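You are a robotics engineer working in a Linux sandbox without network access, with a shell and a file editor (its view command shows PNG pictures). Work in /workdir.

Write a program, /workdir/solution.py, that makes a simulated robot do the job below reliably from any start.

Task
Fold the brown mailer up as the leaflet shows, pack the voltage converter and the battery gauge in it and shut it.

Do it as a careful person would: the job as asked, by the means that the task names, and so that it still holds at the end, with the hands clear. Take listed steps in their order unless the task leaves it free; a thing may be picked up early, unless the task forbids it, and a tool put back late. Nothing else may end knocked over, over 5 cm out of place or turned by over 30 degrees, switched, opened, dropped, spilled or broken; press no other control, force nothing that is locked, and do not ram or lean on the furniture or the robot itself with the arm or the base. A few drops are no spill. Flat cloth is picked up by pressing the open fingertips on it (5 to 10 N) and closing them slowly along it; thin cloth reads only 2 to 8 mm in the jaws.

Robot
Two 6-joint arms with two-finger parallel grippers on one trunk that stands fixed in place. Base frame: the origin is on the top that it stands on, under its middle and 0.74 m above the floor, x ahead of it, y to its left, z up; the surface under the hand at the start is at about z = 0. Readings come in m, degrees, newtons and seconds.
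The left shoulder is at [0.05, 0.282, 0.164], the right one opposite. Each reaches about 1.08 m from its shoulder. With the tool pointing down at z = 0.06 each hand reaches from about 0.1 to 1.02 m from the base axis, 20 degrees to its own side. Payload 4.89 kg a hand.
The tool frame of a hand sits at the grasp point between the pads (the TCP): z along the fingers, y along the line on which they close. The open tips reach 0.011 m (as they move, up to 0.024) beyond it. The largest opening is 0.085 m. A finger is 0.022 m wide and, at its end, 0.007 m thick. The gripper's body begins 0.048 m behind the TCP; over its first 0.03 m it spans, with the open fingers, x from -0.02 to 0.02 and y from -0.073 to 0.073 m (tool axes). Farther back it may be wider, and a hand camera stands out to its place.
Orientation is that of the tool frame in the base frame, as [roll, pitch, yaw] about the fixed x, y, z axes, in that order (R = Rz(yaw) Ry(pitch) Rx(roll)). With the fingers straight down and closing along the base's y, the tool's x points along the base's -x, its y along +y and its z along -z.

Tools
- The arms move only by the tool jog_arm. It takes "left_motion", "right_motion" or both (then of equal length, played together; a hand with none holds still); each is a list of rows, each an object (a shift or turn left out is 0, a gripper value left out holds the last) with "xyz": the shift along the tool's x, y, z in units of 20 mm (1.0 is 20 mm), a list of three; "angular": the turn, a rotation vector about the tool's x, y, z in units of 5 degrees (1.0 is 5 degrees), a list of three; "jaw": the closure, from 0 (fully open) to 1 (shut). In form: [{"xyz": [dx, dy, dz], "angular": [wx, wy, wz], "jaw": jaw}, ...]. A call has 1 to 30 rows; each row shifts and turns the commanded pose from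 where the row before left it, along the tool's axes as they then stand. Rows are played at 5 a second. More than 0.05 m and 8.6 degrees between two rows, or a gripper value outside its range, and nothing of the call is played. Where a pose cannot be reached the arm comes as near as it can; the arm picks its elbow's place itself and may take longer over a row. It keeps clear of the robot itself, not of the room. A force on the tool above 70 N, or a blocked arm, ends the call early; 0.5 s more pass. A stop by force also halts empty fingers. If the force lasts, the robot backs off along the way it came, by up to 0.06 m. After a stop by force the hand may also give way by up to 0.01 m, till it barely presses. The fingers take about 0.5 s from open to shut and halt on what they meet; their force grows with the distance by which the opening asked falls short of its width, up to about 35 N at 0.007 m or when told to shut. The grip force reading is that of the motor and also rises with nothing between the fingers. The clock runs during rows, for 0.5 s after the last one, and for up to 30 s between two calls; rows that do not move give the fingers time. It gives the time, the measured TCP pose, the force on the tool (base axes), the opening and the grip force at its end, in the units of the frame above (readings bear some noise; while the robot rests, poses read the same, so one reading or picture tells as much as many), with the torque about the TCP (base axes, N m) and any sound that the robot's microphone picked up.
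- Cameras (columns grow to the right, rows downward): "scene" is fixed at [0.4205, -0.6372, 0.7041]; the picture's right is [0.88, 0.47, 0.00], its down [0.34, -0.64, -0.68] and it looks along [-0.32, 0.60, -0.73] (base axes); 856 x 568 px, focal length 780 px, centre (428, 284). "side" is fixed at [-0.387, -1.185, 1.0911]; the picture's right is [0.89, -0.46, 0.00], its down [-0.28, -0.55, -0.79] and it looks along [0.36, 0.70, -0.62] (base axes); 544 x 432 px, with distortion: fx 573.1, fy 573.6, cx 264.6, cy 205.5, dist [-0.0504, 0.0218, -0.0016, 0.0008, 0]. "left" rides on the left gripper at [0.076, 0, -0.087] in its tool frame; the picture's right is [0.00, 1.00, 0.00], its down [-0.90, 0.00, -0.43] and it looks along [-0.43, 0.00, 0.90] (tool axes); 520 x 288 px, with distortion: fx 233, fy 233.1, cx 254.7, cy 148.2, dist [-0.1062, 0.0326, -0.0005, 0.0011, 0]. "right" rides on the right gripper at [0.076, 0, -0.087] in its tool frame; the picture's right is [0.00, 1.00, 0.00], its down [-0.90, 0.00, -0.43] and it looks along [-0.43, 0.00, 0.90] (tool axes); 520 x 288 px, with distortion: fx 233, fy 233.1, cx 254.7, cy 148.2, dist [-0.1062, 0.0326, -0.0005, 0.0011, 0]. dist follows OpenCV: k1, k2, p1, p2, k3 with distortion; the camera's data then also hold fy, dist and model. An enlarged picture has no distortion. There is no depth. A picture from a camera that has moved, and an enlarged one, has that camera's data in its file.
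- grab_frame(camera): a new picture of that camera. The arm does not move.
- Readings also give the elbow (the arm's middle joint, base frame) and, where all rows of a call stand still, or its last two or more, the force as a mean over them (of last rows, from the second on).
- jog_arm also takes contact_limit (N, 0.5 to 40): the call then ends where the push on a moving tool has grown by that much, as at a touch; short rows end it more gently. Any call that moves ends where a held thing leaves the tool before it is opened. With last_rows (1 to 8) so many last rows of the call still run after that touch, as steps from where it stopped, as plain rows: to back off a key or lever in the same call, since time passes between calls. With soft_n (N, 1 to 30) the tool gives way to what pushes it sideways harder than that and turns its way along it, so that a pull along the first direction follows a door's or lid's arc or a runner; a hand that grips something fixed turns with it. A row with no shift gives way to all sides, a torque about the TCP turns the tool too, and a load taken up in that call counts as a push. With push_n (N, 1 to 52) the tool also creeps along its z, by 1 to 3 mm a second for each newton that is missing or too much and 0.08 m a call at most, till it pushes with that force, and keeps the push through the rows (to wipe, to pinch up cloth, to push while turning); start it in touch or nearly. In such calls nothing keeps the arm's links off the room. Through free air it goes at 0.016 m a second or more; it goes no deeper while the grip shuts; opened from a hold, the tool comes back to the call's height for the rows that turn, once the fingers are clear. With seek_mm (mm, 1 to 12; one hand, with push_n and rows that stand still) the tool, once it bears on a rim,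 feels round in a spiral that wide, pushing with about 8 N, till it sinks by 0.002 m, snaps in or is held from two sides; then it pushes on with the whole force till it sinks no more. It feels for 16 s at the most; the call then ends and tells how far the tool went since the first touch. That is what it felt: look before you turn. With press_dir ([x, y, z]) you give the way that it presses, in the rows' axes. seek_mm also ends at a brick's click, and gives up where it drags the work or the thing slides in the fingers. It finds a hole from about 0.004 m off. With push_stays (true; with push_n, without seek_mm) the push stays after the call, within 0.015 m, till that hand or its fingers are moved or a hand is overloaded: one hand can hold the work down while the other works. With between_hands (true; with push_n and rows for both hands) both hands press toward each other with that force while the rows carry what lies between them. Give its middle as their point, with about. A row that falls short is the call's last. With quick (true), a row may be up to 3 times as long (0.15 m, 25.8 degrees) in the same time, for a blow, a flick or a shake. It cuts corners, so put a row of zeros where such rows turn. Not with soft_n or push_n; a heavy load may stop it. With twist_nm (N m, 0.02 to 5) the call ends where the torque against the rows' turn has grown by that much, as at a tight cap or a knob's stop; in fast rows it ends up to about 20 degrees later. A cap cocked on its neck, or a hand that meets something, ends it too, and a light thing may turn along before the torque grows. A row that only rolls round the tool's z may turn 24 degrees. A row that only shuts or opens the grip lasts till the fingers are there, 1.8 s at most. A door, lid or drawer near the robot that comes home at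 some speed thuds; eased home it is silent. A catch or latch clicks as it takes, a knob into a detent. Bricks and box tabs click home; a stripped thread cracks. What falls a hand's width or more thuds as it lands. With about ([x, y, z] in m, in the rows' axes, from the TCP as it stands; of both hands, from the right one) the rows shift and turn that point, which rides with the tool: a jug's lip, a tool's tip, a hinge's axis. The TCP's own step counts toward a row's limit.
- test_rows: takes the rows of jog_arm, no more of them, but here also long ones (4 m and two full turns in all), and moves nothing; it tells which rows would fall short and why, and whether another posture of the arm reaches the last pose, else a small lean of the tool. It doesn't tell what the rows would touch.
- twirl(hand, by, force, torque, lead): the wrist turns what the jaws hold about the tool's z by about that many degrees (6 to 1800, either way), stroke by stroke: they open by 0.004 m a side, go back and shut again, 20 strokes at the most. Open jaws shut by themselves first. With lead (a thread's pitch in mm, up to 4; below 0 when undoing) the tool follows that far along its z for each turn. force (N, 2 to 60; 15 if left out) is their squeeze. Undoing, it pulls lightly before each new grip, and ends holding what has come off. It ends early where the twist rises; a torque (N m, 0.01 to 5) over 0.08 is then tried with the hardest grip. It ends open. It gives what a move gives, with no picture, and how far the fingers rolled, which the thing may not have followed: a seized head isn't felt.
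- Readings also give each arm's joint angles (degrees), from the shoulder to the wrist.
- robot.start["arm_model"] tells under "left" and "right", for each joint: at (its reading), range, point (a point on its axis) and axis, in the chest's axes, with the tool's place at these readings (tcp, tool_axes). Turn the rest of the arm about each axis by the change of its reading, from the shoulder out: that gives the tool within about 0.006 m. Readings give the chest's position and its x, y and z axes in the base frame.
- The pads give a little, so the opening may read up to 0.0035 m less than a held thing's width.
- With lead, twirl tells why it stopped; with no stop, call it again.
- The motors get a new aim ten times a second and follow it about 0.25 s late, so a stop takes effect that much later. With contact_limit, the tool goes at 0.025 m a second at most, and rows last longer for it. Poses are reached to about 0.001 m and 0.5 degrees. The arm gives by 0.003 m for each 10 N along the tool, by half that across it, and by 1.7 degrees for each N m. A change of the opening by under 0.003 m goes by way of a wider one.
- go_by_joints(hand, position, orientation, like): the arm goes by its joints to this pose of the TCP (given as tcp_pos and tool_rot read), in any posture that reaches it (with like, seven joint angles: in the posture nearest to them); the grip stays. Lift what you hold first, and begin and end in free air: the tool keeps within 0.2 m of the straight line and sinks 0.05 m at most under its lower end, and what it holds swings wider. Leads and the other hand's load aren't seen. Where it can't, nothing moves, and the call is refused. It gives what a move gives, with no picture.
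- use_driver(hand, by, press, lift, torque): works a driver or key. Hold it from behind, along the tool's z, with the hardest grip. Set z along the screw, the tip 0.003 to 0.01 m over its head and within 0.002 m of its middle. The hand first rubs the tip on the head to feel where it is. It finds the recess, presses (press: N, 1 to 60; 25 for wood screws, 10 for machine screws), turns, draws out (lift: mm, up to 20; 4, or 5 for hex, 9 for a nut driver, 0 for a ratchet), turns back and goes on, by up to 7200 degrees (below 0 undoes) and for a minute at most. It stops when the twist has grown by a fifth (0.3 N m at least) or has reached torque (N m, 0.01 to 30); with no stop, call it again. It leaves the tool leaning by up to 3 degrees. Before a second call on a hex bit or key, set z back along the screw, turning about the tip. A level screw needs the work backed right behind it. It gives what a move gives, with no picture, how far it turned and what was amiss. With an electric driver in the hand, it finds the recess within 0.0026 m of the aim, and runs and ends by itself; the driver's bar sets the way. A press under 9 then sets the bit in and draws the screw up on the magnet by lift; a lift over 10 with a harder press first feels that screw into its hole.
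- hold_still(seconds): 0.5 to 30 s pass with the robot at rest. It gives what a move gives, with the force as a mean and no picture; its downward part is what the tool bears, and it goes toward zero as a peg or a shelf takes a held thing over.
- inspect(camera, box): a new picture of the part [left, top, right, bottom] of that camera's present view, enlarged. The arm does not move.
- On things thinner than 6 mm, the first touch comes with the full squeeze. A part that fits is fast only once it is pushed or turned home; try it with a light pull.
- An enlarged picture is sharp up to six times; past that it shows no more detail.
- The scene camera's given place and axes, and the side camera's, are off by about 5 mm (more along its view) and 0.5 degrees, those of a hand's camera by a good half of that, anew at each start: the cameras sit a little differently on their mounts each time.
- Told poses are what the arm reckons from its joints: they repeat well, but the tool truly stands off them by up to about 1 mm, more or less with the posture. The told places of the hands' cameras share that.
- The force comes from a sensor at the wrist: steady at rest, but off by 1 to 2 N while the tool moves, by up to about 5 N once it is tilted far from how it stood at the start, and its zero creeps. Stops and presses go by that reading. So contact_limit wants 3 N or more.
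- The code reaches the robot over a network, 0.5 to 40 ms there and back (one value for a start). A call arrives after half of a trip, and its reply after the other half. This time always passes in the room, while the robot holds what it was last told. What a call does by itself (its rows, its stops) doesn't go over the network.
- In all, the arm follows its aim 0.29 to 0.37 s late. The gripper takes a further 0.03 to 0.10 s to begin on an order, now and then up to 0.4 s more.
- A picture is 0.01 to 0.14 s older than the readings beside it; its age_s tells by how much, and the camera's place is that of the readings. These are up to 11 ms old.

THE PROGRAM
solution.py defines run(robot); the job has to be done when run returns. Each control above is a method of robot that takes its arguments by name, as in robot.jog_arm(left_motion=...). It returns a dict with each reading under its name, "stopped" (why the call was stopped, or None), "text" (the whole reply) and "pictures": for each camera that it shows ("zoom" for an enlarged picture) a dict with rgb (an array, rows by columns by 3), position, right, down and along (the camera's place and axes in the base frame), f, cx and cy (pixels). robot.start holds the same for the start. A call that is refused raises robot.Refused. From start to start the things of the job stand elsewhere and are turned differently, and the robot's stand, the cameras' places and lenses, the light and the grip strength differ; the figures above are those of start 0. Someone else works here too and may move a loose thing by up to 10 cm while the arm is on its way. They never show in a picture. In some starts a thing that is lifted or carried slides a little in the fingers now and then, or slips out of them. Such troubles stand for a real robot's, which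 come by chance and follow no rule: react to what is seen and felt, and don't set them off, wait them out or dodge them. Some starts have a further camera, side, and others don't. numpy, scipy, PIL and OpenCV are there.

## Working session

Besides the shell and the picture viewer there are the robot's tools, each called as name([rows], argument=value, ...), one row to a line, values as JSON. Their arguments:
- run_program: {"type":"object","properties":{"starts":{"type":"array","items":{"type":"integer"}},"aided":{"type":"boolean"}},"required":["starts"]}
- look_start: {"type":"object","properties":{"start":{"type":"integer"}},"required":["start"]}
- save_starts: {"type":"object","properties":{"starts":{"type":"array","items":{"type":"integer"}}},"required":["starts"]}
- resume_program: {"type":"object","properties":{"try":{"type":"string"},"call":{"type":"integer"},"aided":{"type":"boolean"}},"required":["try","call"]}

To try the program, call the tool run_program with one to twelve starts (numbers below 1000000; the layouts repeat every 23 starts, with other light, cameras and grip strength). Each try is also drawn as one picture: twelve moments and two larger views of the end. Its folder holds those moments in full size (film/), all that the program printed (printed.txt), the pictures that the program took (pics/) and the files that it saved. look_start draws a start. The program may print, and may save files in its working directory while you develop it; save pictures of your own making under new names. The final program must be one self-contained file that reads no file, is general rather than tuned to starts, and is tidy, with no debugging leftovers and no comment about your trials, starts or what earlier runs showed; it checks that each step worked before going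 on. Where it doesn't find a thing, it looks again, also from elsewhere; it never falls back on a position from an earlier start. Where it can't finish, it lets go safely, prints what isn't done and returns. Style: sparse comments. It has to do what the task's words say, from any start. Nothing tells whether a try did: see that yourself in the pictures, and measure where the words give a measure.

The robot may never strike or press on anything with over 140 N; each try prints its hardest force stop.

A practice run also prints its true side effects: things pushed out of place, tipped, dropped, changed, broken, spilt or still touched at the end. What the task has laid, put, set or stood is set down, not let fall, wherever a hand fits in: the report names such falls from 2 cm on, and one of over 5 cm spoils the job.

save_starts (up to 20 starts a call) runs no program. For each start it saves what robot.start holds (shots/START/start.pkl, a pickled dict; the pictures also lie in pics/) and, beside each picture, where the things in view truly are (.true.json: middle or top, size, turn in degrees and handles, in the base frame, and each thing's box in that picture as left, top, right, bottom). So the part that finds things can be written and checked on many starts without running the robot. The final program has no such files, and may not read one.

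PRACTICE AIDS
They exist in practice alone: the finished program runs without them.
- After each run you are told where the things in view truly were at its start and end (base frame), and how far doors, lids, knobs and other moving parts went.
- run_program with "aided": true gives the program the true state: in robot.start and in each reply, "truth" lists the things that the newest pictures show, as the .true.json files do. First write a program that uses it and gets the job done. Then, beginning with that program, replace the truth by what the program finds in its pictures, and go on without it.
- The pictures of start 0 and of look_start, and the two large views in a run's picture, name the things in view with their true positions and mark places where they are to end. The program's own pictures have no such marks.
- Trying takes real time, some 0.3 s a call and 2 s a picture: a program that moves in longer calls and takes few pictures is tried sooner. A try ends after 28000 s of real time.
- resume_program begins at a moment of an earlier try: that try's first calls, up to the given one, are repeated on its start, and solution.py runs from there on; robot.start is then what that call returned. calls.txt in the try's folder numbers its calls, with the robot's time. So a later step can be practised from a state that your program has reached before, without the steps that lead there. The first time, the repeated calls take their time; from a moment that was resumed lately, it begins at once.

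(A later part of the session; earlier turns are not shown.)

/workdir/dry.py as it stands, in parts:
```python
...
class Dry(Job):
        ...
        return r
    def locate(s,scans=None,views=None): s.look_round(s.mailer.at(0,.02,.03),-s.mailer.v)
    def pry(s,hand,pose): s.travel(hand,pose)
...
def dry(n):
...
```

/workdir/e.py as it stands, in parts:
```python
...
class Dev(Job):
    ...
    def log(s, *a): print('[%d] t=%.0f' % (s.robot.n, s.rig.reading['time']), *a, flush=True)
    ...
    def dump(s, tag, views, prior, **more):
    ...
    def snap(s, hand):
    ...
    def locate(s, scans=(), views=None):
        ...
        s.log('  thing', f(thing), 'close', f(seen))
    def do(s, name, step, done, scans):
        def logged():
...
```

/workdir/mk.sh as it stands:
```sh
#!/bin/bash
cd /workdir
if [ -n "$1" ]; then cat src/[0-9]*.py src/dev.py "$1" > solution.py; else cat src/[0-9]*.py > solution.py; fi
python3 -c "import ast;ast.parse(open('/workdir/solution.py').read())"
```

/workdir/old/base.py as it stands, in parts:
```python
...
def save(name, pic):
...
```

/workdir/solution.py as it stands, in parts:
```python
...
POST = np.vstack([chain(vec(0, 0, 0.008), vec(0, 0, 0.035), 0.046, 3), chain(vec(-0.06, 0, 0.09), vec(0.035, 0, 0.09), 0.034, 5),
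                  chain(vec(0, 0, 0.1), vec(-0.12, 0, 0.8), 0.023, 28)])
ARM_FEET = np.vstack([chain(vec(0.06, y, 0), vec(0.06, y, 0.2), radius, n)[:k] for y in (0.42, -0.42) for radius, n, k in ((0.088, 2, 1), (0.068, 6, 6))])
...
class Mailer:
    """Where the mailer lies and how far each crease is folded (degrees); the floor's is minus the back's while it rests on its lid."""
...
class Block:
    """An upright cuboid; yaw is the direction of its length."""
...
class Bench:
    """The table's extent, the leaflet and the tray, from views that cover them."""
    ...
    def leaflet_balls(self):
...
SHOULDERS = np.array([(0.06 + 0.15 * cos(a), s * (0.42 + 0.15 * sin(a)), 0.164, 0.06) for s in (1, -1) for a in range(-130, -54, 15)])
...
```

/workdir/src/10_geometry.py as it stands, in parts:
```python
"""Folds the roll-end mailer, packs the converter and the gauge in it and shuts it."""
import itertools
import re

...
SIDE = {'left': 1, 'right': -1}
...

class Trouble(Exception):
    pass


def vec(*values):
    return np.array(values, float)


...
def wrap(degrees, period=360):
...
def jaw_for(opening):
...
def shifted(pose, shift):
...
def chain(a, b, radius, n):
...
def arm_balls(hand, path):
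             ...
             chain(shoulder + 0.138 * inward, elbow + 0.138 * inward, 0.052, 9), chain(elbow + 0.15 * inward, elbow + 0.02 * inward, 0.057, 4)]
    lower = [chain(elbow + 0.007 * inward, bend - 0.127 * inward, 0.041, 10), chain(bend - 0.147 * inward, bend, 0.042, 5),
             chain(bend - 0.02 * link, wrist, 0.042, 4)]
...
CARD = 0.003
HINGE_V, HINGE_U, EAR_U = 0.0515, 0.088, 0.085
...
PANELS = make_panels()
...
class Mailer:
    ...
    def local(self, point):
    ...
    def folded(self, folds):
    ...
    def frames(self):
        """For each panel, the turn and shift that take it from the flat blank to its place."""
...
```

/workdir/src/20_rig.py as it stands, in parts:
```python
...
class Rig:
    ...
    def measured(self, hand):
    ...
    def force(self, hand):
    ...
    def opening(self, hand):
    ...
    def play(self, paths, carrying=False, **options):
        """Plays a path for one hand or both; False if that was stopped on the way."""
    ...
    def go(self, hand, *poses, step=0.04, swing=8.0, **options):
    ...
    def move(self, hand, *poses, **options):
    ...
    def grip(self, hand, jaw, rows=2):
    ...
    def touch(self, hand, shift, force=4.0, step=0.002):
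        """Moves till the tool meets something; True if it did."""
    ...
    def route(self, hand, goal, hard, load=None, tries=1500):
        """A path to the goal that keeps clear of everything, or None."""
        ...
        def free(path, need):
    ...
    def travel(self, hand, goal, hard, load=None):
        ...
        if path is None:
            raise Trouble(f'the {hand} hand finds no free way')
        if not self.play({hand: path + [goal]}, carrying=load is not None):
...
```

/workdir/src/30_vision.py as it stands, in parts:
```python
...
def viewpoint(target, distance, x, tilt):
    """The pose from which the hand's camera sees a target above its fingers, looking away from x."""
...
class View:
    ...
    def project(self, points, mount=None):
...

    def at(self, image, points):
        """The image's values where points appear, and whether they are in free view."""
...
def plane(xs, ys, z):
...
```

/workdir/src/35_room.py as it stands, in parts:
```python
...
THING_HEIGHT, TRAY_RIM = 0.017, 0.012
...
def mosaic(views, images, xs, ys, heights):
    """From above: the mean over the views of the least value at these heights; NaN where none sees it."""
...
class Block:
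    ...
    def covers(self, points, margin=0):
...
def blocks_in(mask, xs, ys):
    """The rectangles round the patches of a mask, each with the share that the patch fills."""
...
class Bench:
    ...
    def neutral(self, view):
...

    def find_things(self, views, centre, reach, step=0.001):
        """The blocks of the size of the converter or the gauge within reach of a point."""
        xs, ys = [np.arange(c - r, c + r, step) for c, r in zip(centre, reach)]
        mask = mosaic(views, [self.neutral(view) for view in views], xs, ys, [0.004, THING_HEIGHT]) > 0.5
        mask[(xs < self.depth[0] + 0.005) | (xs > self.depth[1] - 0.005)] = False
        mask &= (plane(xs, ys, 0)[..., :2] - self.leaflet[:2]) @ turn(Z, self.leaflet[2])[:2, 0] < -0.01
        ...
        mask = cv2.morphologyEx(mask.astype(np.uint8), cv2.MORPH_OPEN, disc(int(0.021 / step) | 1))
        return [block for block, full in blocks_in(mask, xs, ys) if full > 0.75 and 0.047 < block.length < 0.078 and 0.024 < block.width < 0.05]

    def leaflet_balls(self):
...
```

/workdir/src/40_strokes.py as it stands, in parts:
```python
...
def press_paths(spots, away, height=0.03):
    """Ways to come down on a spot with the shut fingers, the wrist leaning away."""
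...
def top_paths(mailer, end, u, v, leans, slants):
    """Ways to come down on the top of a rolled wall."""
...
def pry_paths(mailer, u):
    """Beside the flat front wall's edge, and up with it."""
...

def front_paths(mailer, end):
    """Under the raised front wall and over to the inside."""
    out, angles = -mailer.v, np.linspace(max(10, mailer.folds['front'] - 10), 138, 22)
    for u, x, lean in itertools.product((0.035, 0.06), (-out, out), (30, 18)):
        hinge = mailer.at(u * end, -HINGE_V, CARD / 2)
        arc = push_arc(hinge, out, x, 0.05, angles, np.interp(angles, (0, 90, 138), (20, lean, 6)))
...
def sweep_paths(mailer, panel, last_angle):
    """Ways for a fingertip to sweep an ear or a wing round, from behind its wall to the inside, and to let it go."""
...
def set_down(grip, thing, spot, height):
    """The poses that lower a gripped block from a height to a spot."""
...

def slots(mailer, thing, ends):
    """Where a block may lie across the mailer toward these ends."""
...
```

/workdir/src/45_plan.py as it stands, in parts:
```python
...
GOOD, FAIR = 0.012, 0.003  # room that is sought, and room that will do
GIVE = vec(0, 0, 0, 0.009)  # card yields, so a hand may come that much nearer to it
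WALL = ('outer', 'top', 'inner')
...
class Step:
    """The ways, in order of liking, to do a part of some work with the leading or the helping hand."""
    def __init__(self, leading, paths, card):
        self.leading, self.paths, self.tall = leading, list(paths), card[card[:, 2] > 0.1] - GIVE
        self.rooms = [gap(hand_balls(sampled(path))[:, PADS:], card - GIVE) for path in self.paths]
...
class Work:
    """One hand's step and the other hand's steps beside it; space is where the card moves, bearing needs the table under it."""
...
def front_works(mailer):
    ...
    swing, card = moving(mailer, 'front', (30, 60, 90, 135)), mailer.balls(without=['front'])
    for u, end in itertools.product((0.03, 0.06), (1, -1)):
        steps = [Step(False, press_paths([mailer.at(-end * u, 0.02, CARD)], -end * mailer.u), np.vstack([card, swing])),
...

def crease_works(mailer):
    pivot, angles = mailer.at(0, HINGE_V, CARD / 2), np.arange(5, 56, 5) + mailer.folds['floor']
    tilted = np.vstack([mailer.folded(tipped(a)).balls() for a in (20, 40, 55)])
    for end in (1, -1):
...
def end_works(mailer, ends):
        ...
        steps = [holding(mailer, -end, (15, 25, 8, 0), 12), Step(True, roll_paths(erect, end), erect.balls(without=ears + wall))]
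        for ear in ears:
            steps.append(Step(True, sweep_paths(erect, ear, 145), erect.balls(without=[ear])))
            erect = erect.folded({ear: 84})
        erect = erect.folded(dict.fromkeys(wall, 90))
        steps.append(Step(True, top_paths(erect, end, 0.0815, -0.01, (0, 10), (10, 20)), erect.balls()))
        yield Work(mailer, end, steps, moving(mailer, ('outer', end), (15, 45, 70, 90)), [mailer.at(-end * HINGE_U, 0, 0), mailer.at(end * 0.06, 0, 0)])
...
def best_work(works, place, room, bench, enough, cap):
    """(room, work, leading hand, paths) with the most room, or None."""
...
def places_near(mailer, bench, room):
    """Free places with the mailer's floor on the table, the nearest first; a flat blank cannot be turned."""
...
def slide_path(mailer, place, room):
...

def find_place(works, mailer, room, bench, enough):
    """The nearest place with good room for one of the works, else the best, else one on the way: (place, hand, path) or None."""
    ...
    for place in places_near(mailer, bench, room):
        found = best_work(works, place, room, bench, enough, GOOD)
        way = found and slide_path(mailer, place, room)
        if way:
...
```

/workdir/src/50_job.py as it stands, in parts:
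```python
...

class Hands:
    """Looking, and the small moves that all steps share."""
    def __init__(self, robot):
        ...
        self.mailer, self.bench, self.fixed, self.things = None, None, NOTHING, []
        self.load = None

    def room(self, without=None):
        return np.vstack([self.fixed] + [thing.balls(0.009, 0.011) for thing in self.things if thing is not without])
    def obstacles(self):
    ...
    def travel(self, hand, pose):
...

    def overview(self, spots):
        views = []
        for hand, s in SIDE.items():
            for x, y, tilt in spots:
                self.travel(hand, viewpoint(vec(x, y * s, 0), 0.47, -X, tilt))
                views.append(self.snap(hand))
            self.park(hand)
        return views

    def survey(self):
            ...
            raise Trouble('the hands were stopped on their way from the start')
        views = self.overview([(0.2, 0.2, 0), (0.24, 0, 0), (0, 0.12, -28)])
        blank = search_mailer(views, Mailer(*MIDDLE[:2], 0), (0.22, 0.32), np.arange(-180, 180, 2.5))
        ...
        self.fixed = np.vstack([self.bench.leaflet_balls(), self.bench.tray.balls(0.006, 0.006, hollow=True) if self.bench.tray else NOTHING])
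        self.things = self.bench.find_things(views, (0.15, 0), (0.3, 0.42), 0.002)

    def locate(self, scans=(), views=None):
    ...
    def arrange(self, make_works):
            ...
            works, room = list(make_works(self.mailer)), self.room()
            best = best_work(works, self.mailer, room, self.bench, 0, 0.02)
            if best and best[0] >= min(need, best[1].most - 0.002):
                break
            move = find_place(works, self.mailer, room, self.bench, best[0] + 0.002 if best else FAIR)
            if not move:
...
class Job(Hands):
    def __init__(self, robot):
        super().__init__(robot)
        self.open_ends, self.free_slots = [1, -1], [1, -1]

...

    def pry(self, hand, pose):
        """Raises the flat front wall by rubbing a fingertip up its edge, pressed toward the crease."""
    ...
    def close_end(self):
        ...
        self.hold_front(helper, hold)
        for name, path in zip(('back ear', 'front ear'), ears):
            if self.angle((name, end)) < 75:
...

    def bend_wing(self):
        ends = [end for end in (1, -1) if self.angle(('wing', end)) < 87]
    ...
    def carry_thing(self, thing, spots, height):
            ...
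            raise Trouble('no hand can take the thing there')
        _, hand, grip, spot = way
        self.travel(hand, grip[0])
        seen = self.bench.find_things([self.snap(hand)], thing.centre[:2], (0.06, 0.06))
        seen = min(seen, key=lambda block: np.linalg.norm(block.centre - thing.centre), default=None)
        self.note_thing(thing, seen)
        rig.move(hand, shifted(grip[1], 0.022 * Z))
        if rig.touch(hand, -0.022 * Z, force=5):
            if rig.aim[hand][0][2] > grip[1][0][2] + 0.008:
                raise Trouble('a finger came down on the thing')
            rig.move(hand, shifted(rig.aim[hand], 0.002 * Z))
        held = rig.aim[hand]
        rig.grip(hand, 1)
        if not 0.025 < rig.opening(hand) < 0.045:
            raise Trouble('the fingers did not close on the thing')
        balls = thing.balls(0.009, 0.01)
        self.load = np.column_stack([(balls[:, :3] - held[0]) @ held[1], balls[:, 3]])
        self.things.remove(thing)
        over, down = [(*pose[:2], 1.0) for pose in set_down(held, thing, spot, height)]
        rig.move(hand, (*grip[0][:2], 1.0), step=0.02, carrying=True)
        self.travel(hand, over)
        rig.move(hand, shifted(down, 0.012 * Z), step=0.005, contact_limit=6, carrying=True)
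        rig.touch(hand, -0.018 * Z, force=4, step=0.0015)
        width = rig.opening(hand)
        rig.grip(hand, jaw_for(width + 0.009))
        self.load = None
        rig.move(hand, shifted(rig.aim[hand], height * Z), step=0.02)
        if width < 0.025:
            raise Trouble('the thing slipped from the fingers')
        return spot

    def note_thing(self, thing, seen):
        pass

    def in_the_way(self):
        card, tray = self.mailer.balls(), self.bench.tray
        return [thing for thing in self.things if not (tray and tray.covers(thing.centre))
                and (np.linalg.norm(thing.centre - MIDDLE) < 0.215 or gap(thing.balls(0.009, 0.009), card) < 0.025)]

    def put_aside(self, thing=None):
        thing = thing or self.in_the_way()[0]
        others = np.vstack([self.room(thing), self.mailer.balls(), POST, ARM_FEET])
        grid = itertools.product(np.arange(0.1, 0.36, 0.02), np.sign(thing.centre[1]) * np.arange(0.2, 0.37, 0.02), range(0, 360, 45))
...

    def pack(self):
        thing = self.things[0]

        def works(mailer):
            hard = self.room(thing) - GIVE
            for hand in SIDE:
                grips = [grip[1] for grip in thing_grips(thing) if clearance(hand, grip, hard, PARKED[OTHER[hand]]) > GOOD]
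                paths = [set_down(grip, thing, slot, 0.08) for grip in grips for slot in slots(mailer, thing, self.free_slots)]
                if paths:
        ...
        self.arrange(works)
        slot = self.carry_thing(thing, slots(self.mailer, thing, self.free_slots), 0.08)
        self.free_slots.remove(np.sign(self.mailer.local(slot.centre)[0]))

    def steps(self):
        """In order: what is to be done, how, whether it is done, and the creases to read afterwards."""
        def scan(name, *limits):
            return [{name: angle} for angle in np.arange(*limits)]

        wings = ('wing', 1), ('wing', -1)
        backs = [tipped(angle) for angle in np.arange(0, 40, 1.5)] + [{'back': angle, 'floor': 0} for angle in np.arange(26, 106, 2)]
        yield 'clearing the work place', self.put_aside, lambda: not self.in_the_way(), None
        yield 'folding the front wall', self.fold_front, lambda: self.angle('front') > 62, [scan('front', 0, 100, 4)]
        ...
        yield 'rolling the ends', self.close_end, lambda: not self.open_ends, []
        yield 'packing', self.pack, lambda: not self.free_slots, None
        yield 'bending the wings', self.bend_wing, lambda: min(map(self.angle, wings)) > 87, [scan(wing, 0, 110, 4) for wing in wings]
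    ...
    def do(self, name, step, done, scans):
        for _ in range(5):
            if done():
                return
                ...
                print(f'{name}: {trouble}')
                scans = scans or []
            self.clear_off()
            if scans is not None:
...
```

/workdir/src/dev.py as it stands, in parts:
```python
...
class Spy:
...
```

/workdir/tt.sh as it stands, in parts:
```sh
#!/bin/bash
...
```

```bash
cd /workdir && ls runs/048_start1/pics; python - <<'E'
from PIL import Image
import glob
a=[Image.open(f).convert('RGB') for f in sorted(glob.glob('runs/048_start1/pics/*.png'))[-2:]]
o=Image.new('RGB',(sum(x.width for x in a),max(x.height for x in a))); p=0
for x in a: o.paste(x,(p,0)); p+=x.width
o.save('v.png')
import pickle
s=pickle.load(open(sorted(glob.glob('shots/*/start.pkl'))[0],'rb'))
for j in s['arm_model']['right']['joints'] if 'joints' in s['arm_model']['right'] else s['arm_model']['right'].items(): print(j)
E
```

```text
247_scene.json
247_scene.png
248_side.json
248_side.png
249_left.json
249_left.png
('at', [14.16, 4.96, 0.0, 91.74, 96.66, 89.94, 14.11])
('range', [[-170.0, 170.0], [-95.0, 112.0], [0.0, 0.0], [2.0, 164.0], [-66.0, 273.0], [-170.0, 170.0], [-175.0, 175.0]])
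('point', [[0.06, -0.42, 0.0], [0.0263, -0.2862, 0.0], [0.0263, -0.2862, 0.0], [0.0939, -0.4042, 0.4234], [0.4714, -0.309, 0.3777], [0.4404, -0.1859, 0.3777], [0.5372, -0.1613, 0.2776]])
('axis', [[0.0, 0.0, 1.0], [-0.2446, 0.9696, 0.0], [0.0, 0.0, 0.0], [-0.2446, 0.9696, 0.0], [0.2446, -0.9696, 0.0], [-0.9696, -0.2446, 0.0008], [-0.001, 0.0009, -1.0]])
('slides', [False, False, False, False, False, False, False])
('tcp', [0.5371, -0.1612, 0.1356])
('tool_axes', [[-1.0, -0.0008, 0.001], [-0.0008, 1.0, 0.0009], [-0.001, 0.0009, -1.0]])
```

View /workdir/runs/048_start1/film.png

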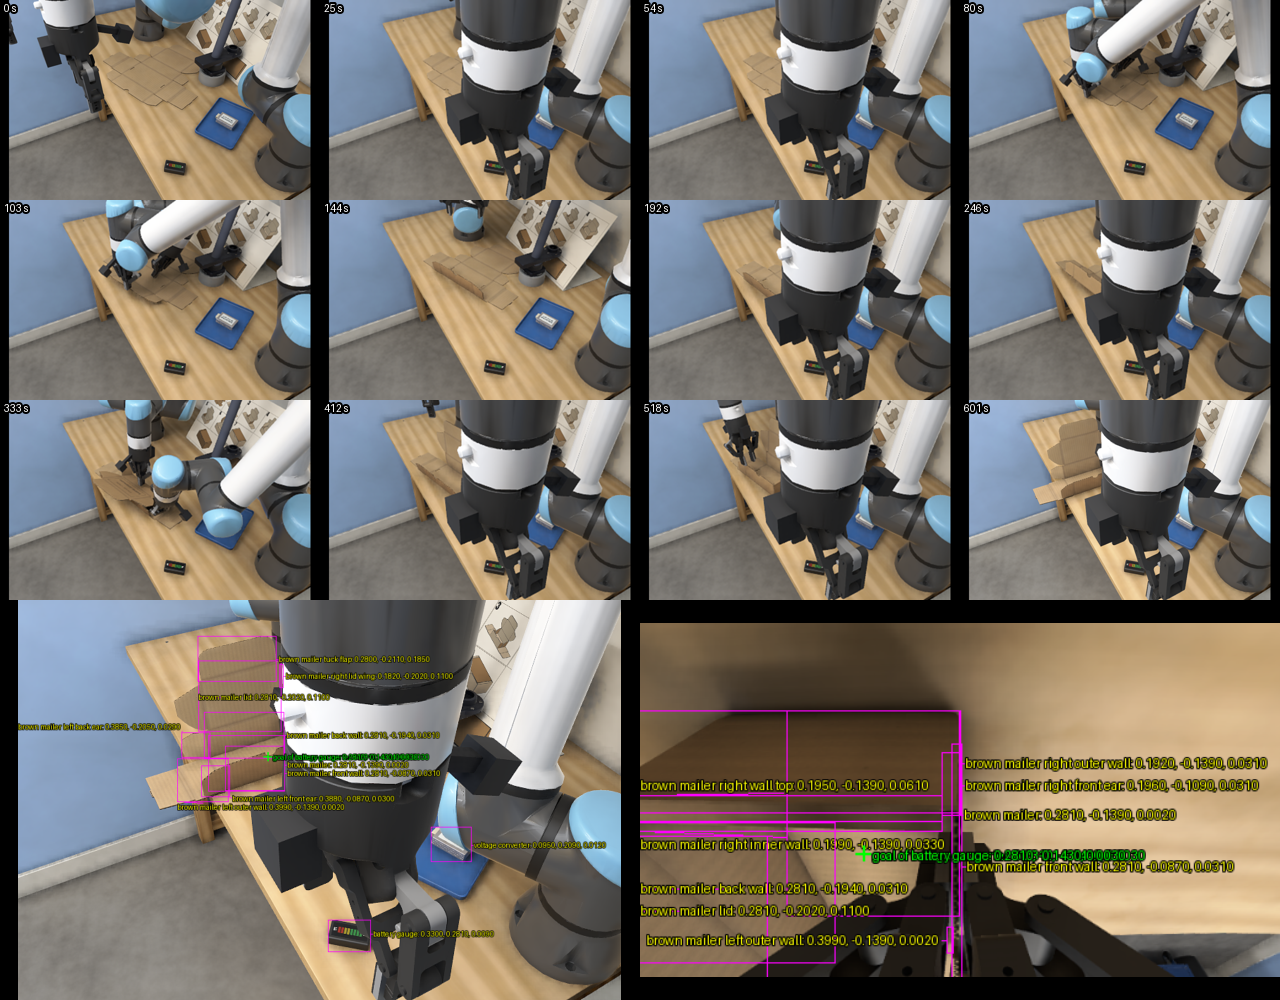

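```bash
cd /workdir && ./tt.sh 046_start5 254 260 110; python - <<'E'
import pickle,glob,cv2,numpy as np
f=sorted(glob.glob('runs/046_start5/d*_thing.pkl'))
ims=[]
for n in f[1:3]:
    d=pickle.load(open(n,'rb')); print(n,d['thing'],[(t['name'],t['centre'],t['yaw'],t.get('size')) for t in d['true']])
    name,pic,aims=d['views'][0]; im=cv2.imdecode(pic['rgb'],1)[...,::-1]; ims.append(im); print(aims[name][0], aims[name][1][:,2], aims[name][2])
cv2.imwrite('v.png',cv2.resize(np.hstack(ims),None,fx=1.4,fy=1.4))
E
```

```text
254 750 j L=18  | l [57.3,-406.7,88.6] o69.6 F[0.0,0.6,-0.1] | 0.281 -0.142 -179.0 0 i-=67 fe-=82 t-=34 o-=40 
256 751 j L=1  | l [57.6,-405.7,51.0] o69.6 F[-0.1,0.6,0.1] | 0.281 -0.142 -179.0 0 i-=67 fe-=82 t-=34 o-=40 i
257 754 j L=11 cl=5  | l [57.6,-406.0,28.1] o69.3 F[0.3,0.1,-0.7] | 0.281 -0.142 -179.0 0 i-=67 fe-=82 t-=34 o
258 756 j L=2  | l [57.6,-406.0,28.3] o39.9 F[0.1,0.8,-0.2] | 0.281 -0.142 -179.0 0 i-=67 fe-=82 t-=34 o-=40 i
259 758 j L=3 STOP | l [57.6,-406.1,87.8] o0.0 F[0.6,0.2,-1.1] | 0.281 -0.142 -179.0 0 i-=67 fe-=82 t-=34 o-=4
260 763 j L=18  | 0.281 -0.142 -179.0 0 i-=67 fe-=82 t-=34 o-=40 i+=60 fe+=86 front=80 o+=48 t+=44 be+=79 back
runs/046_start5/d19_thing.pkl (array([0.21260004, 0.26579999, 0.        ]), 143.13010025024414, np.float64(0.07180000305175788), np.float64(0.04540000152587895)) [('voltage converter', [0.213, 0.263, 0.012], -37.0, [0.068, 0.04, 0.016]), ('battery gauge', [0.28, 0.34, 0.009], 135.0, [0.058, 0.032, 0.017])]
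[0.2166 0.2636 0.0886] [-0.16565522  0.12565243 -0.97814611] 0.183529393813189
runs/046_start5/d21_thing.pkl (array([0.28, 0.34, 0.  ]), 315, np.float64(0.057035552978515675), np.float64(0.034267154693603544)) [('voltage converter', [0.216, 0.268, 0.012], -30.0, [0.068, 0.04, 0.016]), ('battery gauge', [0.28, 0.34, 0.009], 135.0, [0.058, 0.032, 0.017])]
[0.2826 0.3371 0.0908] [-0.14916817  0.14968977 -0.97741589] 0.3145040624281936
```

View /workdir/v.png

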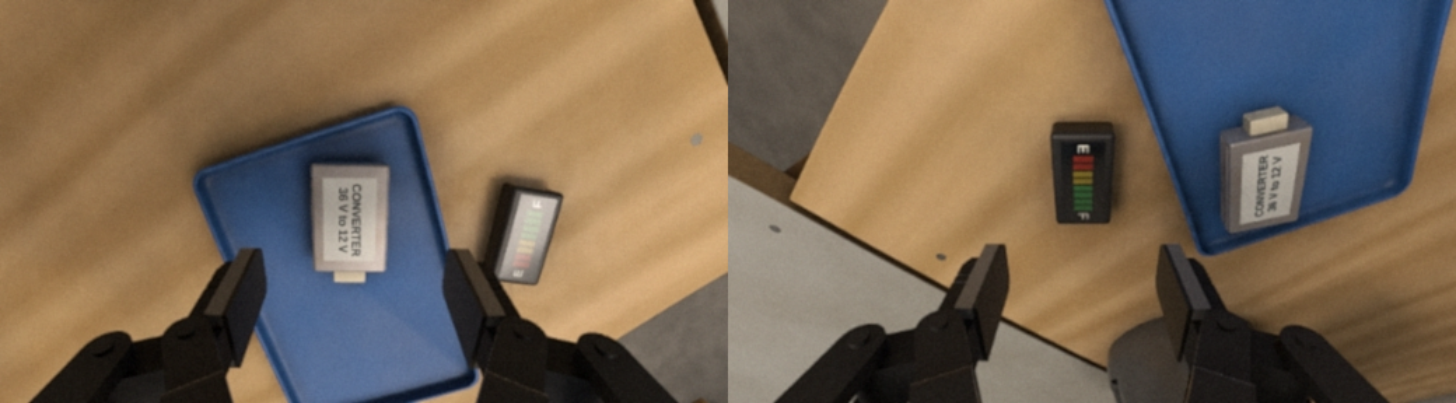

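```bash
cd /workdir && cat dbg.py; python - <<'E'
def sub(f, a, b, n=1):
    s=open(f).read(); assert a in s, (f, a); open(f,'w').write(s.replace(a,b) if n==0 else s.replace(a,b,n))
g='src/10_geometry.py'
sub(g,'''    lower = [chain(elbow + 0.007 * inward, bend - 0.127 * inward, 0.041, 10), chain(''','''    forearm = elbow + 0.007 * inward, bend - 0.127 * inward
    lower = [chain(forearm[0], 1.055 * forearm[1] - 0.055 * forearm[0], 0.046, 11), chain(''')
p='src/45_plan.py'
sub(p,"card[card[:, 2] > 0.1] - GIVE","card[card[:, 2] > 0.1] - GIVE / 2")
sub('dry.py',"scans=None,views=None","scans=(),views=None")
E
./mk.sh e0.py; export OMP_NUM_THREADS=1; (timeout 280 python dbg.py 0 > a.txt 2>&1 &) ; timeout 280 python dbg.py 20 > b.txt 2>&1; cat a.txt b.txt | cut -c1-260
```

```text
import sys
ns=sys.argv[1:]; sys.argv=['x']
exec(open('dry.py').read().split("if __name__")[0])
def trav(self,hand,goal,hard,load=None,_t=Rig.travel):
    try: _t(self,hand,goal,hard,load)
    except Trouble:
        b=self.bodies(OTHER[hand]); s=self.aim[hand]
        print('ROUTE',hand,s[0],'->',goal[0],'z',goal[1][:,2],'x',goal[1][:,0],'other at',self.aim[OTHER[hand]][0])
        for n,p in (('start',s),('goal',goal)):
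            print('  ',n,[why(hand,[shifted(p,h*Z)],hard,b) for h in (0,.04,.1,.2)],[why(hand,[shifted(p,-h*p[1][:,2])],hard,b) for h in (.04,.1,.2)])
        raise
Rig.travel=trav
for n in ns:
    j=dry(int(n)); o=j.out[-1]
    if 'fold_front' in o and 'room' in o: explain(list(front_works(j.mailer)),j.room())
    if 'transfer' in o:
        t=j.things[0]; print(t.centre,t.yaw)
        for h in SIDE: print(h,[why(h,g,j.room(t)-GIVE,PARKED[OTHER[h]]) for g in list(thing_grips(t))[:16]])
0 (15,13,-64) | clpl [l15 (30,-34)] | fowa FAIL the hands find no room to work @arrange<fold_front<dry cpu 6 t 19
  end 1 space 30 r#5 card 27 table 29 ; l#0 card 30 hand-post 9 ; l#5 card 30 hand-post -46
  end 1 space 30 l#38 card 26 reach 21 ; r#0 card 30 lower-post -32 ; r#5 card 30 hand-post -46
  end -1 space 30 r#9 card 27 table 29 ; l#1 card 30 hand-post -23 ; l#4 card 30 reach 10
  end -1 space 30 l#9 card 27 table 29 ; r#1 card 30 hand-post -23 ; r#0 card 30 lower-post -54
  end 1 space 30 r#5 card 27 table 29 ; l#0 card 30 reach 19 ; l#5 card 30 hand-post -46
  end 1 space 30 l#38 card 26 reach -1 ; r#0 card 30 lower-post -42 ; r#5 card 30 hand-post -46
  end -1 space 30 r#9 card 27 table 29 ; l#1 card 30 hand-post -23 ; l#4 card 30 reach 10
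  end -1 space 30 l#9 card 27 table 29 ; r#1 card 30 hand-post -23 ; r#0 card 30 lower-post -54
20 (18,-10,58) | clpl | fowa R-20 | crwa L+19 | fowa ->l(23,-10,0) L+18 | roen ->l(28,-14,75) L+12 ->l(26,-14,180) L-13 | papa R08 [r8 (23,-14)] R04 [r6 (28,-14)] | bewi L-20 ->l(26,-10,165) R+12 | befl R-12 | shli ->l(23,-10,165) L+8 cpu 110 t 879
```

```bash
cd /workdir
python - <<'E'
def sub(f, a, b, n=1):
    s=open(f).read(); assert a in s, (f, a); open(f,'w').write(s.replace(a,b) if n==0 else s.replace(a,b,n))
def cut(f, a, b, new):
    s=open(f).read(); i=s.index(a); k=s.index(b,i); open(f,'w').write(s[:i]+new+s[k:])
g='src/10_geometry.py'
sub(g,"import itertools\n","import copy\nimport itertools\n")
sub(g,'''class Trouble(Exception):
    pass
''','''class Trouble(Exception):
    pass


class Cramped(Trouble):
    pass
''')
sub('src/20_rig.py',"raise Trouble(f'the {hand} hand finds no free way')","raise Cramped(f'the {hand} hand finds no free way')")
v='src/30_vision.py'
sub(v,'''    def at(self, image, points):''','''    def past(self, mailer):
        """The same view without what the mailer's raised panels hide."""
        view, hidden = copy.copy(self), np.zeros(self.free.shape, np.uint8)
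        for name, (R, shift) in list(mailer.frames().items())[1:]:
            outline = PANELS[name][3] @ R.T + shift
            if outline[:, 2].max() > 0.01:
                cv2.fillPoly(hidden, [np.clip(self.project(outline), -4000, 4000).astype(np.int32)], 1)
        view.free = self.free & (hidden == 0)
        return view

    def at(self, image, points):''')
s='src/40_strokes.py'
sub(s,'''def front_paths(mailer, end):''','''def front_paths(mailer, us):''')
sub(s,'''    for u, x, lean in itertools.product((0.035, 0.06), (-out, out), (30, 18)):
        hinge = mailer.at(u * end, -HINGE_V, CARD / 2)''','''    for u, x, lean in itertools.product(us, (-out, out), (30, 18)):
        hinge = mailer.at(u, -HINGE_V, CARD / 2)''')
p='src/45_plan.py'
cut(p,"    for u, end in itertools.product((0.03, 0.06), (1, -1)):","\n\ndef crease_works",'''    for u in (0.03, -0.03, 0.06, -0.06):
        steps = [Step(False, press_paths([mailer.at(u, 0.02, CARD)], mailer.v), np.vstack([card, swing])),
                 Step(True, pry_paths(mailer, u), card), Step(True, front_paths(mailer, np.sign(u) * vec(-0.035, -0.06, 0.06, 0.035)), card)]
        yield Work(mailer, 0, steps, swing)
''')
sub(p,'''        for ear in ears:
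            steps.append(Step(True, sweep_paths(erect, ear, 145), erect.balls(without=[ear])))
            erect = erect.folded({ear: 84})
''','''        for ear, angle in zip(ears, (160, 150)):
            steps.append(Step(True, sweep_paths(erect, ear, angle), erect.balls(without=[ear])))
            erect = erect.folded({ear: 90})
''')
sub(p,"top_paths(erect, end, 0.0815, -0.01, (0, 10), (10, 20))","top_paths(erect, end, 0.0815, -0.005, (0, 10), (10, 20))")
sub(p,'''def find_place(works, mailer, room, bench, enough):''','''def alike(a, b):
    return np.linalg.norm(a.centre - b.centre) < 0.03 and abs(wrap(a.yaw - b.yaw)) < 20


def find_place(works, mailer, room, bench, enough, shunned):''')
sub(p,"        found = best_work(works, place, room, bench, enough, GOOD)\n","        found = not any(alike(place, other) for other in shunned) and best_work(works, place, room, bench, enough, GOOD)\n")
j='src/50_job.py'
sub(j,"        self.load = None\n\n    def room","        self.load, self.shunned = None, []\n\n    def room")
sub(j,'''            best = best_work(works, self.mailer, room, self.bench, 0, 0.02)
''','''            best = not any(alike(self.mailer, place) for place in self.shunned) and best_work(works, self.mailer, room, self.bench, 0, 0.02)
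''')
sub(j,"best[0] + 0.002 if best else FAIR)","best[0] + 0.002 if best else FAIR, self.shunned)")
sub(j,'''    def overview(self, spots):
        views = []
        for hand, s in SIDE.items():
            for x, y, tilt in spots:
                self.travel(hand, viewpoint(vec(x, y * s, 0), 0.47, -X, tilt))
                views.append(self.snap(hand))
            self.park(hand)
        return views
''','''    def overview(self):
        views = []
        for hand, s in SIDE.items():
            for x, y, tilt in (0.2, 0.2, 0), (0.24, 0, 0), (0, 0.12, -28):
                pose = viewpoint(vec(x, y * s, 0), 0.47, -X, tilt)
                if self.rig.route(hand, pose, self.obstacles(), tries=0):
                    self.travel(hand, pose)
                    views.append(self.snap(hand))
            self.park(hand)
        return views
''')
sub(j,"self.overview([(0.2, 0.2, 0), (0.24, 0, 0), (0, 0.12, -28)])","self.overview()")
sub(j,"        self.things = self.bench.find_things(views, (0.15, 0), (0.3, 0.42), 0.002)\n","        self.things = self.bench.find_things(views, self.mailer)[:2]\n")
sub(j,"self.open_ends, self.free_slots = [1, -1], [1, -1]","self.open_ends, self.packed, self.counted = [1, -1], [], False")
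cut(j,"        for name, path in zip(('back ear', 'front ear'), ears):","    def bend_wing",'''        ears = dict(zip([('back ear', end), ('front ear', end)], ears))
        for ear, path in ears.items():
            if self.angle(ear) < 75:
                self.sweep(hand, ear, path, 88)
        view = self.look(hand, self.mailer.at(end * EAR_U, 0, 0.04), -self.mailer.v, distance=0.3)
        if view:
            self.locate([scan(ear, -40, 110, 5) for ear in ears], [view])
        if min(map(self.angle, ears)) < 68:
            raise Trouble('an ear is not folded in')
        self.travel(hand, roll[0])
        rig.move(helper, hold[4], swing=3)
        rig.move(hand, roll[1], step=0.015)
        rig.move(helper, hold[3], swing=2)
        rig.move(hand, *roll[1:], step=0.008)
        self.expect({(name, end): 90 for name in (*WALL, 'front ear', 'back ear')})
        locked = any(self.lock_tab(hand, roll[-4:]) for _ in range(3))
        self.draw_back(hand, 0.06)
        if not locked:
            raise Trouble("the wall's tab did not click home")
        self.open_ends.remove(end)
        self.travel(hand, seat[0])
        rig.move(hand, seat[1])
        rig.touch(hand, -0.014 * Z, force=12, step=0.001)
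        self.draw_back(hand, 0.03)

    def lock_tab(self, hand, closing):
        """Strokes down the rolled wall with a light squeeze, which draws the inner wall's tab into its slot."""
        rig, clicks = self.rig, self.rig.clicks
        if rig.aim[hand][0][2] < closing[-1][0][2] - 0.002:
            rig.grip(hand, closing[0][2])
            rig.move(hand, *closing, step=0.008)
        rig.grip(hand, jaw_for(0.0055), 3)
        for _ in range(8):
            if rig.clicks == clicks and rig.force(hand)[2] < 42:
                rig.play({hand: [shifted(rig.aim[hand], -0.003 * Z)] * 2})
        rig.move(hand, shifted(rig.aim[hand], (rig.measured(hand)[0][2] - rig.aim[hand][0][2]) * Z), step=0.003)
        return rig.clicks > clicks

''')
cut(j,"        _, hand, grip, spot = way\n","    def in_the_way",'''        _, hand, grip, spot = way
        self.travel(hand, grip[0])
        self.check_thing(hand, thing)
        held = self.grasp(hand, grip[1])
        balls = thing.balls(0.009, 0.01)
        self.load = np.column_stack([(balls[:, :3] - held[0]) @ held[1], balls[:, 3]])
        self.things.remove(thing)
        over, down = [(*pose[:2], 1.0) for pose in set_down(held, thing, spot, height)]
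        try:
            rig.move(hand, (*grip[0][:2], 1.0), step=0.02, carrying=True)
            self.travel(hand, over)
            if rig.go(hand, shifted(down, 0.012 * Z), step=0.005, contact_limit=6, carrying=True):
                rig.touch(hand, -0.02 * Z, force=4, step=0.0015)
            if rig.opening(hand) < 0.012:
                raise Trouble('the thing slipped from the fingers')
            if rig.aim[hand][0][2] > down[0][2] + 0.028:
                raise Trouble('the thing met something on its way down')
        except Trouble:
            if rig.opening(hand) > 0.012:
                rig.move(hand, shifted(rig.aim[hand], 0.03 * Z), carrying=True)
                self.travel(hand, (*grip[0][:2], 1.0))
                rig.touch(hand, held[0] - grip[0][0] - 0.008 * Z, force=4, step=0.003)
            raise
        finally:
            rig.grip(hand, jaw_for(rig.opening(hand) + 0.009))
            self.load = None
            rig.move(hand, shifted(rig.aim[hand], max(0, over[0][2] - rig.aim[hand][0][2]) * Z), step=0.02)
        return spot

    def check_thing(self, hand, thing):
        """Makes sure from close by that a block still lies where it did; just after a search, only its shift counts."""
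        near = self.bench.find_things([self.snap(hand)], self.mailer, thing.centre, (0.06, 0.06), 0.001)
        seen = min(near, key=lambda block: np.linalg.norm(block.centre - thing.centre), default=None)
        self.note_thing(thing, seen)
        counted, self.counted = self.counted, False
        if seen is None and not counted:
            self.things.remove(thing)
            raise Trouble('the thing is not where it was')
        if seen and (np.linalg.norm(seen.centre - thing.centre) > 0.007 or abs(wrap(seen.yaw - thing.yaw, 180)) > 12) and not counted:
            self.things.remove(thing)
            raise Trouble('the thing does not lie as it did')

    def grasp(self, hand, pose):
        rig = self.rig
        rig.move(hand, shifted(pose, 0.022 * Z))
        if rig.touch(hand, -0.022 * Z, force=5):
            if rig.aim[hand][0][2] > pose[0][2] + 0.008:
                self.things.clear()
                raise Trouble('a finger came down on the thing')
            rig.move(hand, shifted(rig.aim[hand], 0.002 * Z))
        held = rig.aim[hand]
        rig.grip(hand, 1)
        if not 0.025 < rig.opening(hand) < 0.045:
            self.things.clear()
            rig.grip(hand, pose[2])
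            raise Trouble('the fingers did not close on the thing')
        return held

    def note_thing(self, thing, seen):
        pass

    def take_stock(self):
        """Searches for the two things if one is not accounted for; packed holds how far along the mailer those in it lie."""
        if len(self.things) + len(self.packed) == 2:
            return
        views = self.overview() + self.look_round(self.mailer.at(0, 0, 0.01), -self.mailer.v, tilts=(8, 0, 22))
        self.things, self.packed, self.counted = [], [], True
        for thing in self.bench.find_things(views, self.mailer)[:2]:
            u, v, _ = self.mailer.local(thing.centre)
            if not self.open_ends and abs(u) < HINGE_U and abs(v) < HINGE_V:
                self.packed.append(u)
            else:
                self.things.append(thing)
        if len(self.things) + len(self.packed) < 2:
            raise Trouble('the converter or the gauge is not in sight')

''')
cut(j,"    def put_aside(self, thing=None):","        others =",'''    def clear_place(self):
        self.take_stock()
        if self.in_the_way():
            self.put_aside(self.in_the_way()[0])

    def put_aside(self, thing):
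''')
cut(j,"    def pack(self):","        def works(mailer):",'''    def pack(self):
        self.take_stock()
        if not self.things:
            return
        thing, ends = self.things[0], [-np.copysign(1, u) for u in self.packed] or [1, -1]

''')
sub(j,"slots(mailer, thing, self.free_slots)","slots(mailer, thing, ends)")
sub(j,"slots(self.mailer, thing, self.free_slots)","slots(self.mailer, thing, ends)")
sub(j,"self.free_slots.remove(np.sign(self.mailer.local(slot.centre)[0]))","self.packed.append(self.mailer.local(slot.centre)[0])")
sub(j,'''        def scan(name, *limits):
            return [{name: angle} for angle in np.arange(*limits)]

''','')
sub(j,'''class Hands:''','''def scan(name, *limits):
    return [{name: angle} for angle in np.arange(*limits)]


class Hands:''')
sub(j,"self.put_aside, lambda: not self.in_the_way()","self.clear_place, lambda: len(self.things) == 2 and not self.in_the_way()")
sub(j,"lambda: not self.free_slots","lambda: len(self.packed) == 2")
sub(j,'''        for _ in range(5):
            if done():''','''        self.shunned = []
        for _ in range(6):
            if done():''')
sub(j,'''                scans = scans or []
''','''                self.shunned += [self.mailer] * isinstance(trouble, Cramped)
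                scans = scans or []
''')
r='src/35_room.py'
sub(r,'''    def find_things(self, views, centre, reach, step=0.001):
        """The blocks of the size of the converter or the gauge within reach of a point."""
        xs, ys = [np.arange(c - r, c + r, step) for c, r in zip(centre, reach)]
        mask = mosaic(views, [self.neutral(view) for view in views], xs, ys, [0.004, THING_HEIGHT]) > 0.5
''','''    def find_things(self, views, mailer, centre=(0.15, 0), reach=(0.3, 0.42), step=0.002):
        """The blocks of the size of the converter or the gauge within reach of a point, the likeliest first."""
        xs, ys = [np.arange(c - r, c + r, step) for c, r in zip(centre, reach)]
        share = mosaic([view.past(mailer) for view in views], [self.neutral(view) for view in views], xs, ys, [0.004, THING_HEIGHT])
        mask = share > 0.5
''')
sub(r,'''        return [block for block, full in blocks_in(mask, xs, ys) if full > 0.75 and 0.047 < block.length < 0.078 and 0.024 < block.width < 0.05]
''','''        blocks = [block for block, full in blocks_in(mask, xs, ys) if full > 0.75 and 0.047 < block.length < 0.078 and 0.024 < block.width < 0.05]
        grid = plane(xs, ys, 0)
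        return sorted(blocks, key=lambda block: np.nanmean(share[block.covers(grid, 0.015) & ~block.covers(grid, 0.005)]) - np.nanmean(share[block.covers(grid)]))
''')
sub('e.py',"    def do(s, name","""    def take_stock(s):
        n = s.robot.n; Job.take_stock(s)
        if s.robot.n > n:
            s.dump('stock', s.recent, s.mailer, depth=s.bench.depth, leaflet=s.bench.leaflet); s.log('  stock', [t.centre[:2].round(3).tolist() for t in s.things], s.packed, 'true', [t['centre'] for t in s.robot.truth if t['name'] in ('voltage converter', 'battery gauge')])
    def do(s, name""")
sub('dry.py',"    def pry(s","    def lock_tab(s,*a): return True\n    def pry(s")
sub('dry.py',"def locate(s,scans=(),views=None): s.look_round","def locate(s,scans=(),views=None): views or s.look_round")
E
./mk.sh e0.py; export OMP_NUM_THREADS=1; (timeout 500 python dbg.py 0 6 > a.txt 2>&1 &) ; timeout 500 python dbg.py 5 3 > b.txt 2>&1; sleep 20; cat a.txt b.txt | cut -c1-300
```

```text
0 (15,13,-64) | clpl [l15 (30,-34)] | fowa L07 | crwa ->l(13,7,-75) L-14 | fowa FAIL the hands find no room to work @arrange<fold_back<dry cpu 23 t 184
6 (16,14,-99) | clpl [l15 (28,-34)] | fowa L07 | crwa FAIL the hands find no room to work @arrange<crease_back<dry cpu 78 t 94
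5 (20,-18,114) | clpl [l15 (28,34)] | fowa L020 | crwa ->l(26,-10,135) L-13 | fowa ->l(28,-7,105) R-15 | roen ->l(28,-14,105) L+13 ->l(28,-14,180) L-16 | papa L09 [l9 (26,-14)] L07 [l7 (31,-14)] | bewi L-20 ->l(31,-14,165) L+20 | befl R-12 | shli L-8 cpu 117 t 875
3 (23,-2,69) | clpl [l15 (28,28)] | fowa R020 | crwa ->l(26,0,60) R-12 | fowa ->l(28,7,75) L+15 | roen ->l(28,-14,75) L+12 ->l(28,-14,180) L-16 | papa [l15 (22,30)] L08 [l8 (26,-14)] L05 [l5 (31,-14)] | bewi L-20 ->l(28,-7,180) R+12 | befl R-12 | shli L-8 cpu 102 t 872
```

```bash
cd /workdir && cat > dbg2.py <<'E'
import sys
a=sys.argv[1:]; sys.argv=['x']
exec(open('dry.py').read().split("if __name__")[0])
j=dry(int(a[0])); works=list(globals()[a[1]](j.mailer)); room=j.room(); res=[]
print('inherent', [[round(max(s.rooms)*1000) for s in w.steps] for w in works], 'tray', j.bench.tray.centre, 'leaf', j.bench.leaflet, j.bench.depth)
P=list(places_near(j.mailer,j.bench,room)); print(len(P),'places', sorted({p.yaw for p in P}))
for p in P:
    f=best_work(works,p,room,j.bench,-.012,.02)
    if f: res.append((f[0],p,f[1]))
res.sort(key=lambda r:-r[0])
for r,p,w in res[:int(a[2]) if a[2:] else 5]:
    print('%.0f'%(r*1000),p.centre[:2],p.yaw,'slide',bool(slide_path(j.mailer,p,room))); explain([w],room,p)
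E
export OMP_NUM_THREADS=1; (timeout 550 python dbg2.py 0 back_works 4 > a.txt 2>&1 &) ; timeout 550 python dbg2.py 6 crease_works 4 > b.txt 2>&1; sleep 5; cat a.txt b.txt | cut -c1-200
```

```text
0 (15,13,-64) | clpl [l15 (30,-34)] | fowa L07 | crwa ->l(13,7,-75) L-14 | fowa FAIL the hands find no room to work @arrange<fold_back<dry cpu 27 t 184
inherent [[30, 22], [30, 30], [30, 22], [30, 30]] tray [ 0.1687 -0.2646  0.    ] leaf (np.float64(0.4180000000000007), np.float64(3.885780586188048e-16), np.float64(2.0)) [-0.05   0.586]
57 places [np.float64(-165.0), np.float64(-150.0), np.float64(-90.0), np.float64(-75.0), np.float64(-60.0), np.float64(-45.0), np.float64(-30.0), np.float64(-15.0), np.float64(45.0), np.float64(60.0)]
-1 [0.18  0.035] -30.0 slide True
  end 1 space -1 l#0 card 30 table 29 ; r#28 card 11 hand-room 6
  end 1 space -1 r#5 card 30 table 29 ; l#24 card 14 hand-post 7
-3 [0.255 0.07 ] 60.0 slide False
  end -1 space 14 l#8 card 30 beside -38 ; r#28 card 14 hand-room 9
  end -1 space 14 r#2 card 30 lower-post 25 ; l#28 card 14 hand-room 9
-5 [0.18 0.07] -30.0 slide True
  end 1 space -5 l#0 card 30 table 29 ; r#20 card 22 lower-post 20
  end 1 space -5 r#9 card 30 table 29 ; l#24 card 14 hand-room 9
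-5 [0.28 0.07] 60.0 slide False
  end -1 space 24 l#8 card 30 beside -32 ; r#21 card 30 table 29
  end -1 space 24 r#2 card 30 table 29 ; l#29 card 22 hand-room 18
6 (16,14,-99) | clpl [l15 (28,-34)] | fowa L07 | crwa FAIL the hands find no room to work @arrange<crease_back<dry cpu 87 t 94
inherent [[30, 30], [30, 30]] tray [ 0.1925 -0.2597  0.    ] leaf (np.float64(0.3940000000000007), np.float64(-0.07599999999999968), np.float64(352.0)) [-0.05   0.698]
95 places [np.float64(-195.0), np.float64(-180.0), np.float64(-165.0), np.float64(-150.0), np.float64(-135.0), np.float64(-105.0), np.float64(-90.0), np.float64(-75.0), np.float64(-60.0), np.float64(-
20 [0.13 0.07] -90.0 slide False
  end -1 space 20 l#0 card 30 table 29 ; r#49 card 30 table 29
  end -1 space 20 r#5 card 25 table 29 ; l#49 card 30 table 29
20 [0.18 0.07] -45.0 slide False
  end 1 space 30 l#1 card 30 hand-post 27 ; r#59 card 30 table 29
  end 1 space 30 r#0 card 30 table 29 ; l#76 card 26 reach 29
20 [0.205 0.175] -165.0 slide False
  end -1 space 30 l#5 card 25 table 29 ; r#49 card 30 hand-post 26
  end -1 space 30 r#0 card 30 table 29 ; l#66 card 26 table 29
20 [0.23  0.175] -165.0 slide False
  end -1 space 30 l#5 card 25 table 29 ; r#49 card 30 table 29
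  end -1 space 30 r#0 card 30 table 29 ; l#64 card 26 hand-post 28
```

```bash
cd /workdir && cat > draw.py <<'E'
def draw(mailers, bench, things=(), S=620):
    im = np.full((int(.95*S), int(.72*S), 3), 255, np.uint8)
    P = lambda p: (int((p[0]+.17)*S), int((.475-p[1])*S))
    for x in bench.depth: cv2.line(im, P((x,-1)), P((x,1)), (0,0,0), 1)
    for b in np.vstack([POST[:8], ARM_FEET[[0,7]]]): cv2.circle(im, P(b), int(b[3]*S), (90,90,90), 1)
    for b in SHOULDERS: cv2.circle(im, P(b), int(b[3]*S), (220,220,220), 1)
    for b in bench.leaflet_balls()[::19]: cv2.circle(im, P(b), int(b[3]*S), (0,160,0), -1)
    for t in [bench.tray, *things]:
        cv2.polylines(im, [np.array([P(t.centre+a*t.along*t.length/2+b*t.across*t.width/2) for a,b in ((1,1),(1,-1),(-1,-1),(-1,1))])], True, (255,0,0), 1)
    for m, c in zip(mailers, [(0,100,200),(200,0,200),(0,0,255),(120,120,0)]):
        for n,(R,t) in list(m.frames().items())[1:]: cv2.polylines(im, [np.array([P(p) for p in PANELS[n][3]@R.T+t])], True, c, 1)
    return im
def bench_of(o):
    b=Bench.__new__(Bench); b.__dict__.update(o['bench']); b.tray=Block(*o['tray']); return b
E
python - <<'E'
exec(open('solution.py').read()); exec(open('draw.py').read())
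B=pickle.load(open('benches.pkl','rb'))
cv2.imwrite('v.png',np.hstack([draw([Mailer(*B[n]['m'])],bench_of(B[n]),[Block(*t) for t in B[n]['things']]) for n in (0,6,16)]))
L=pickle.load(open('layouts.pkl','rb')); print(type(L), L[18] if 18 in L else L[18])
E
```

```text
<class 'dict'> {'brown mailer': (0.142, 0.106, 0.002, -101.0), 'voltage converter': (0.237, -0.194, 0.012, -164.0), 'battery gauge': (0.009, -0.203, 0.009, -95.0), 'mailer leaflet': (0.511, 0.023, 0.134, -85.0), 'blue tray': None}
```

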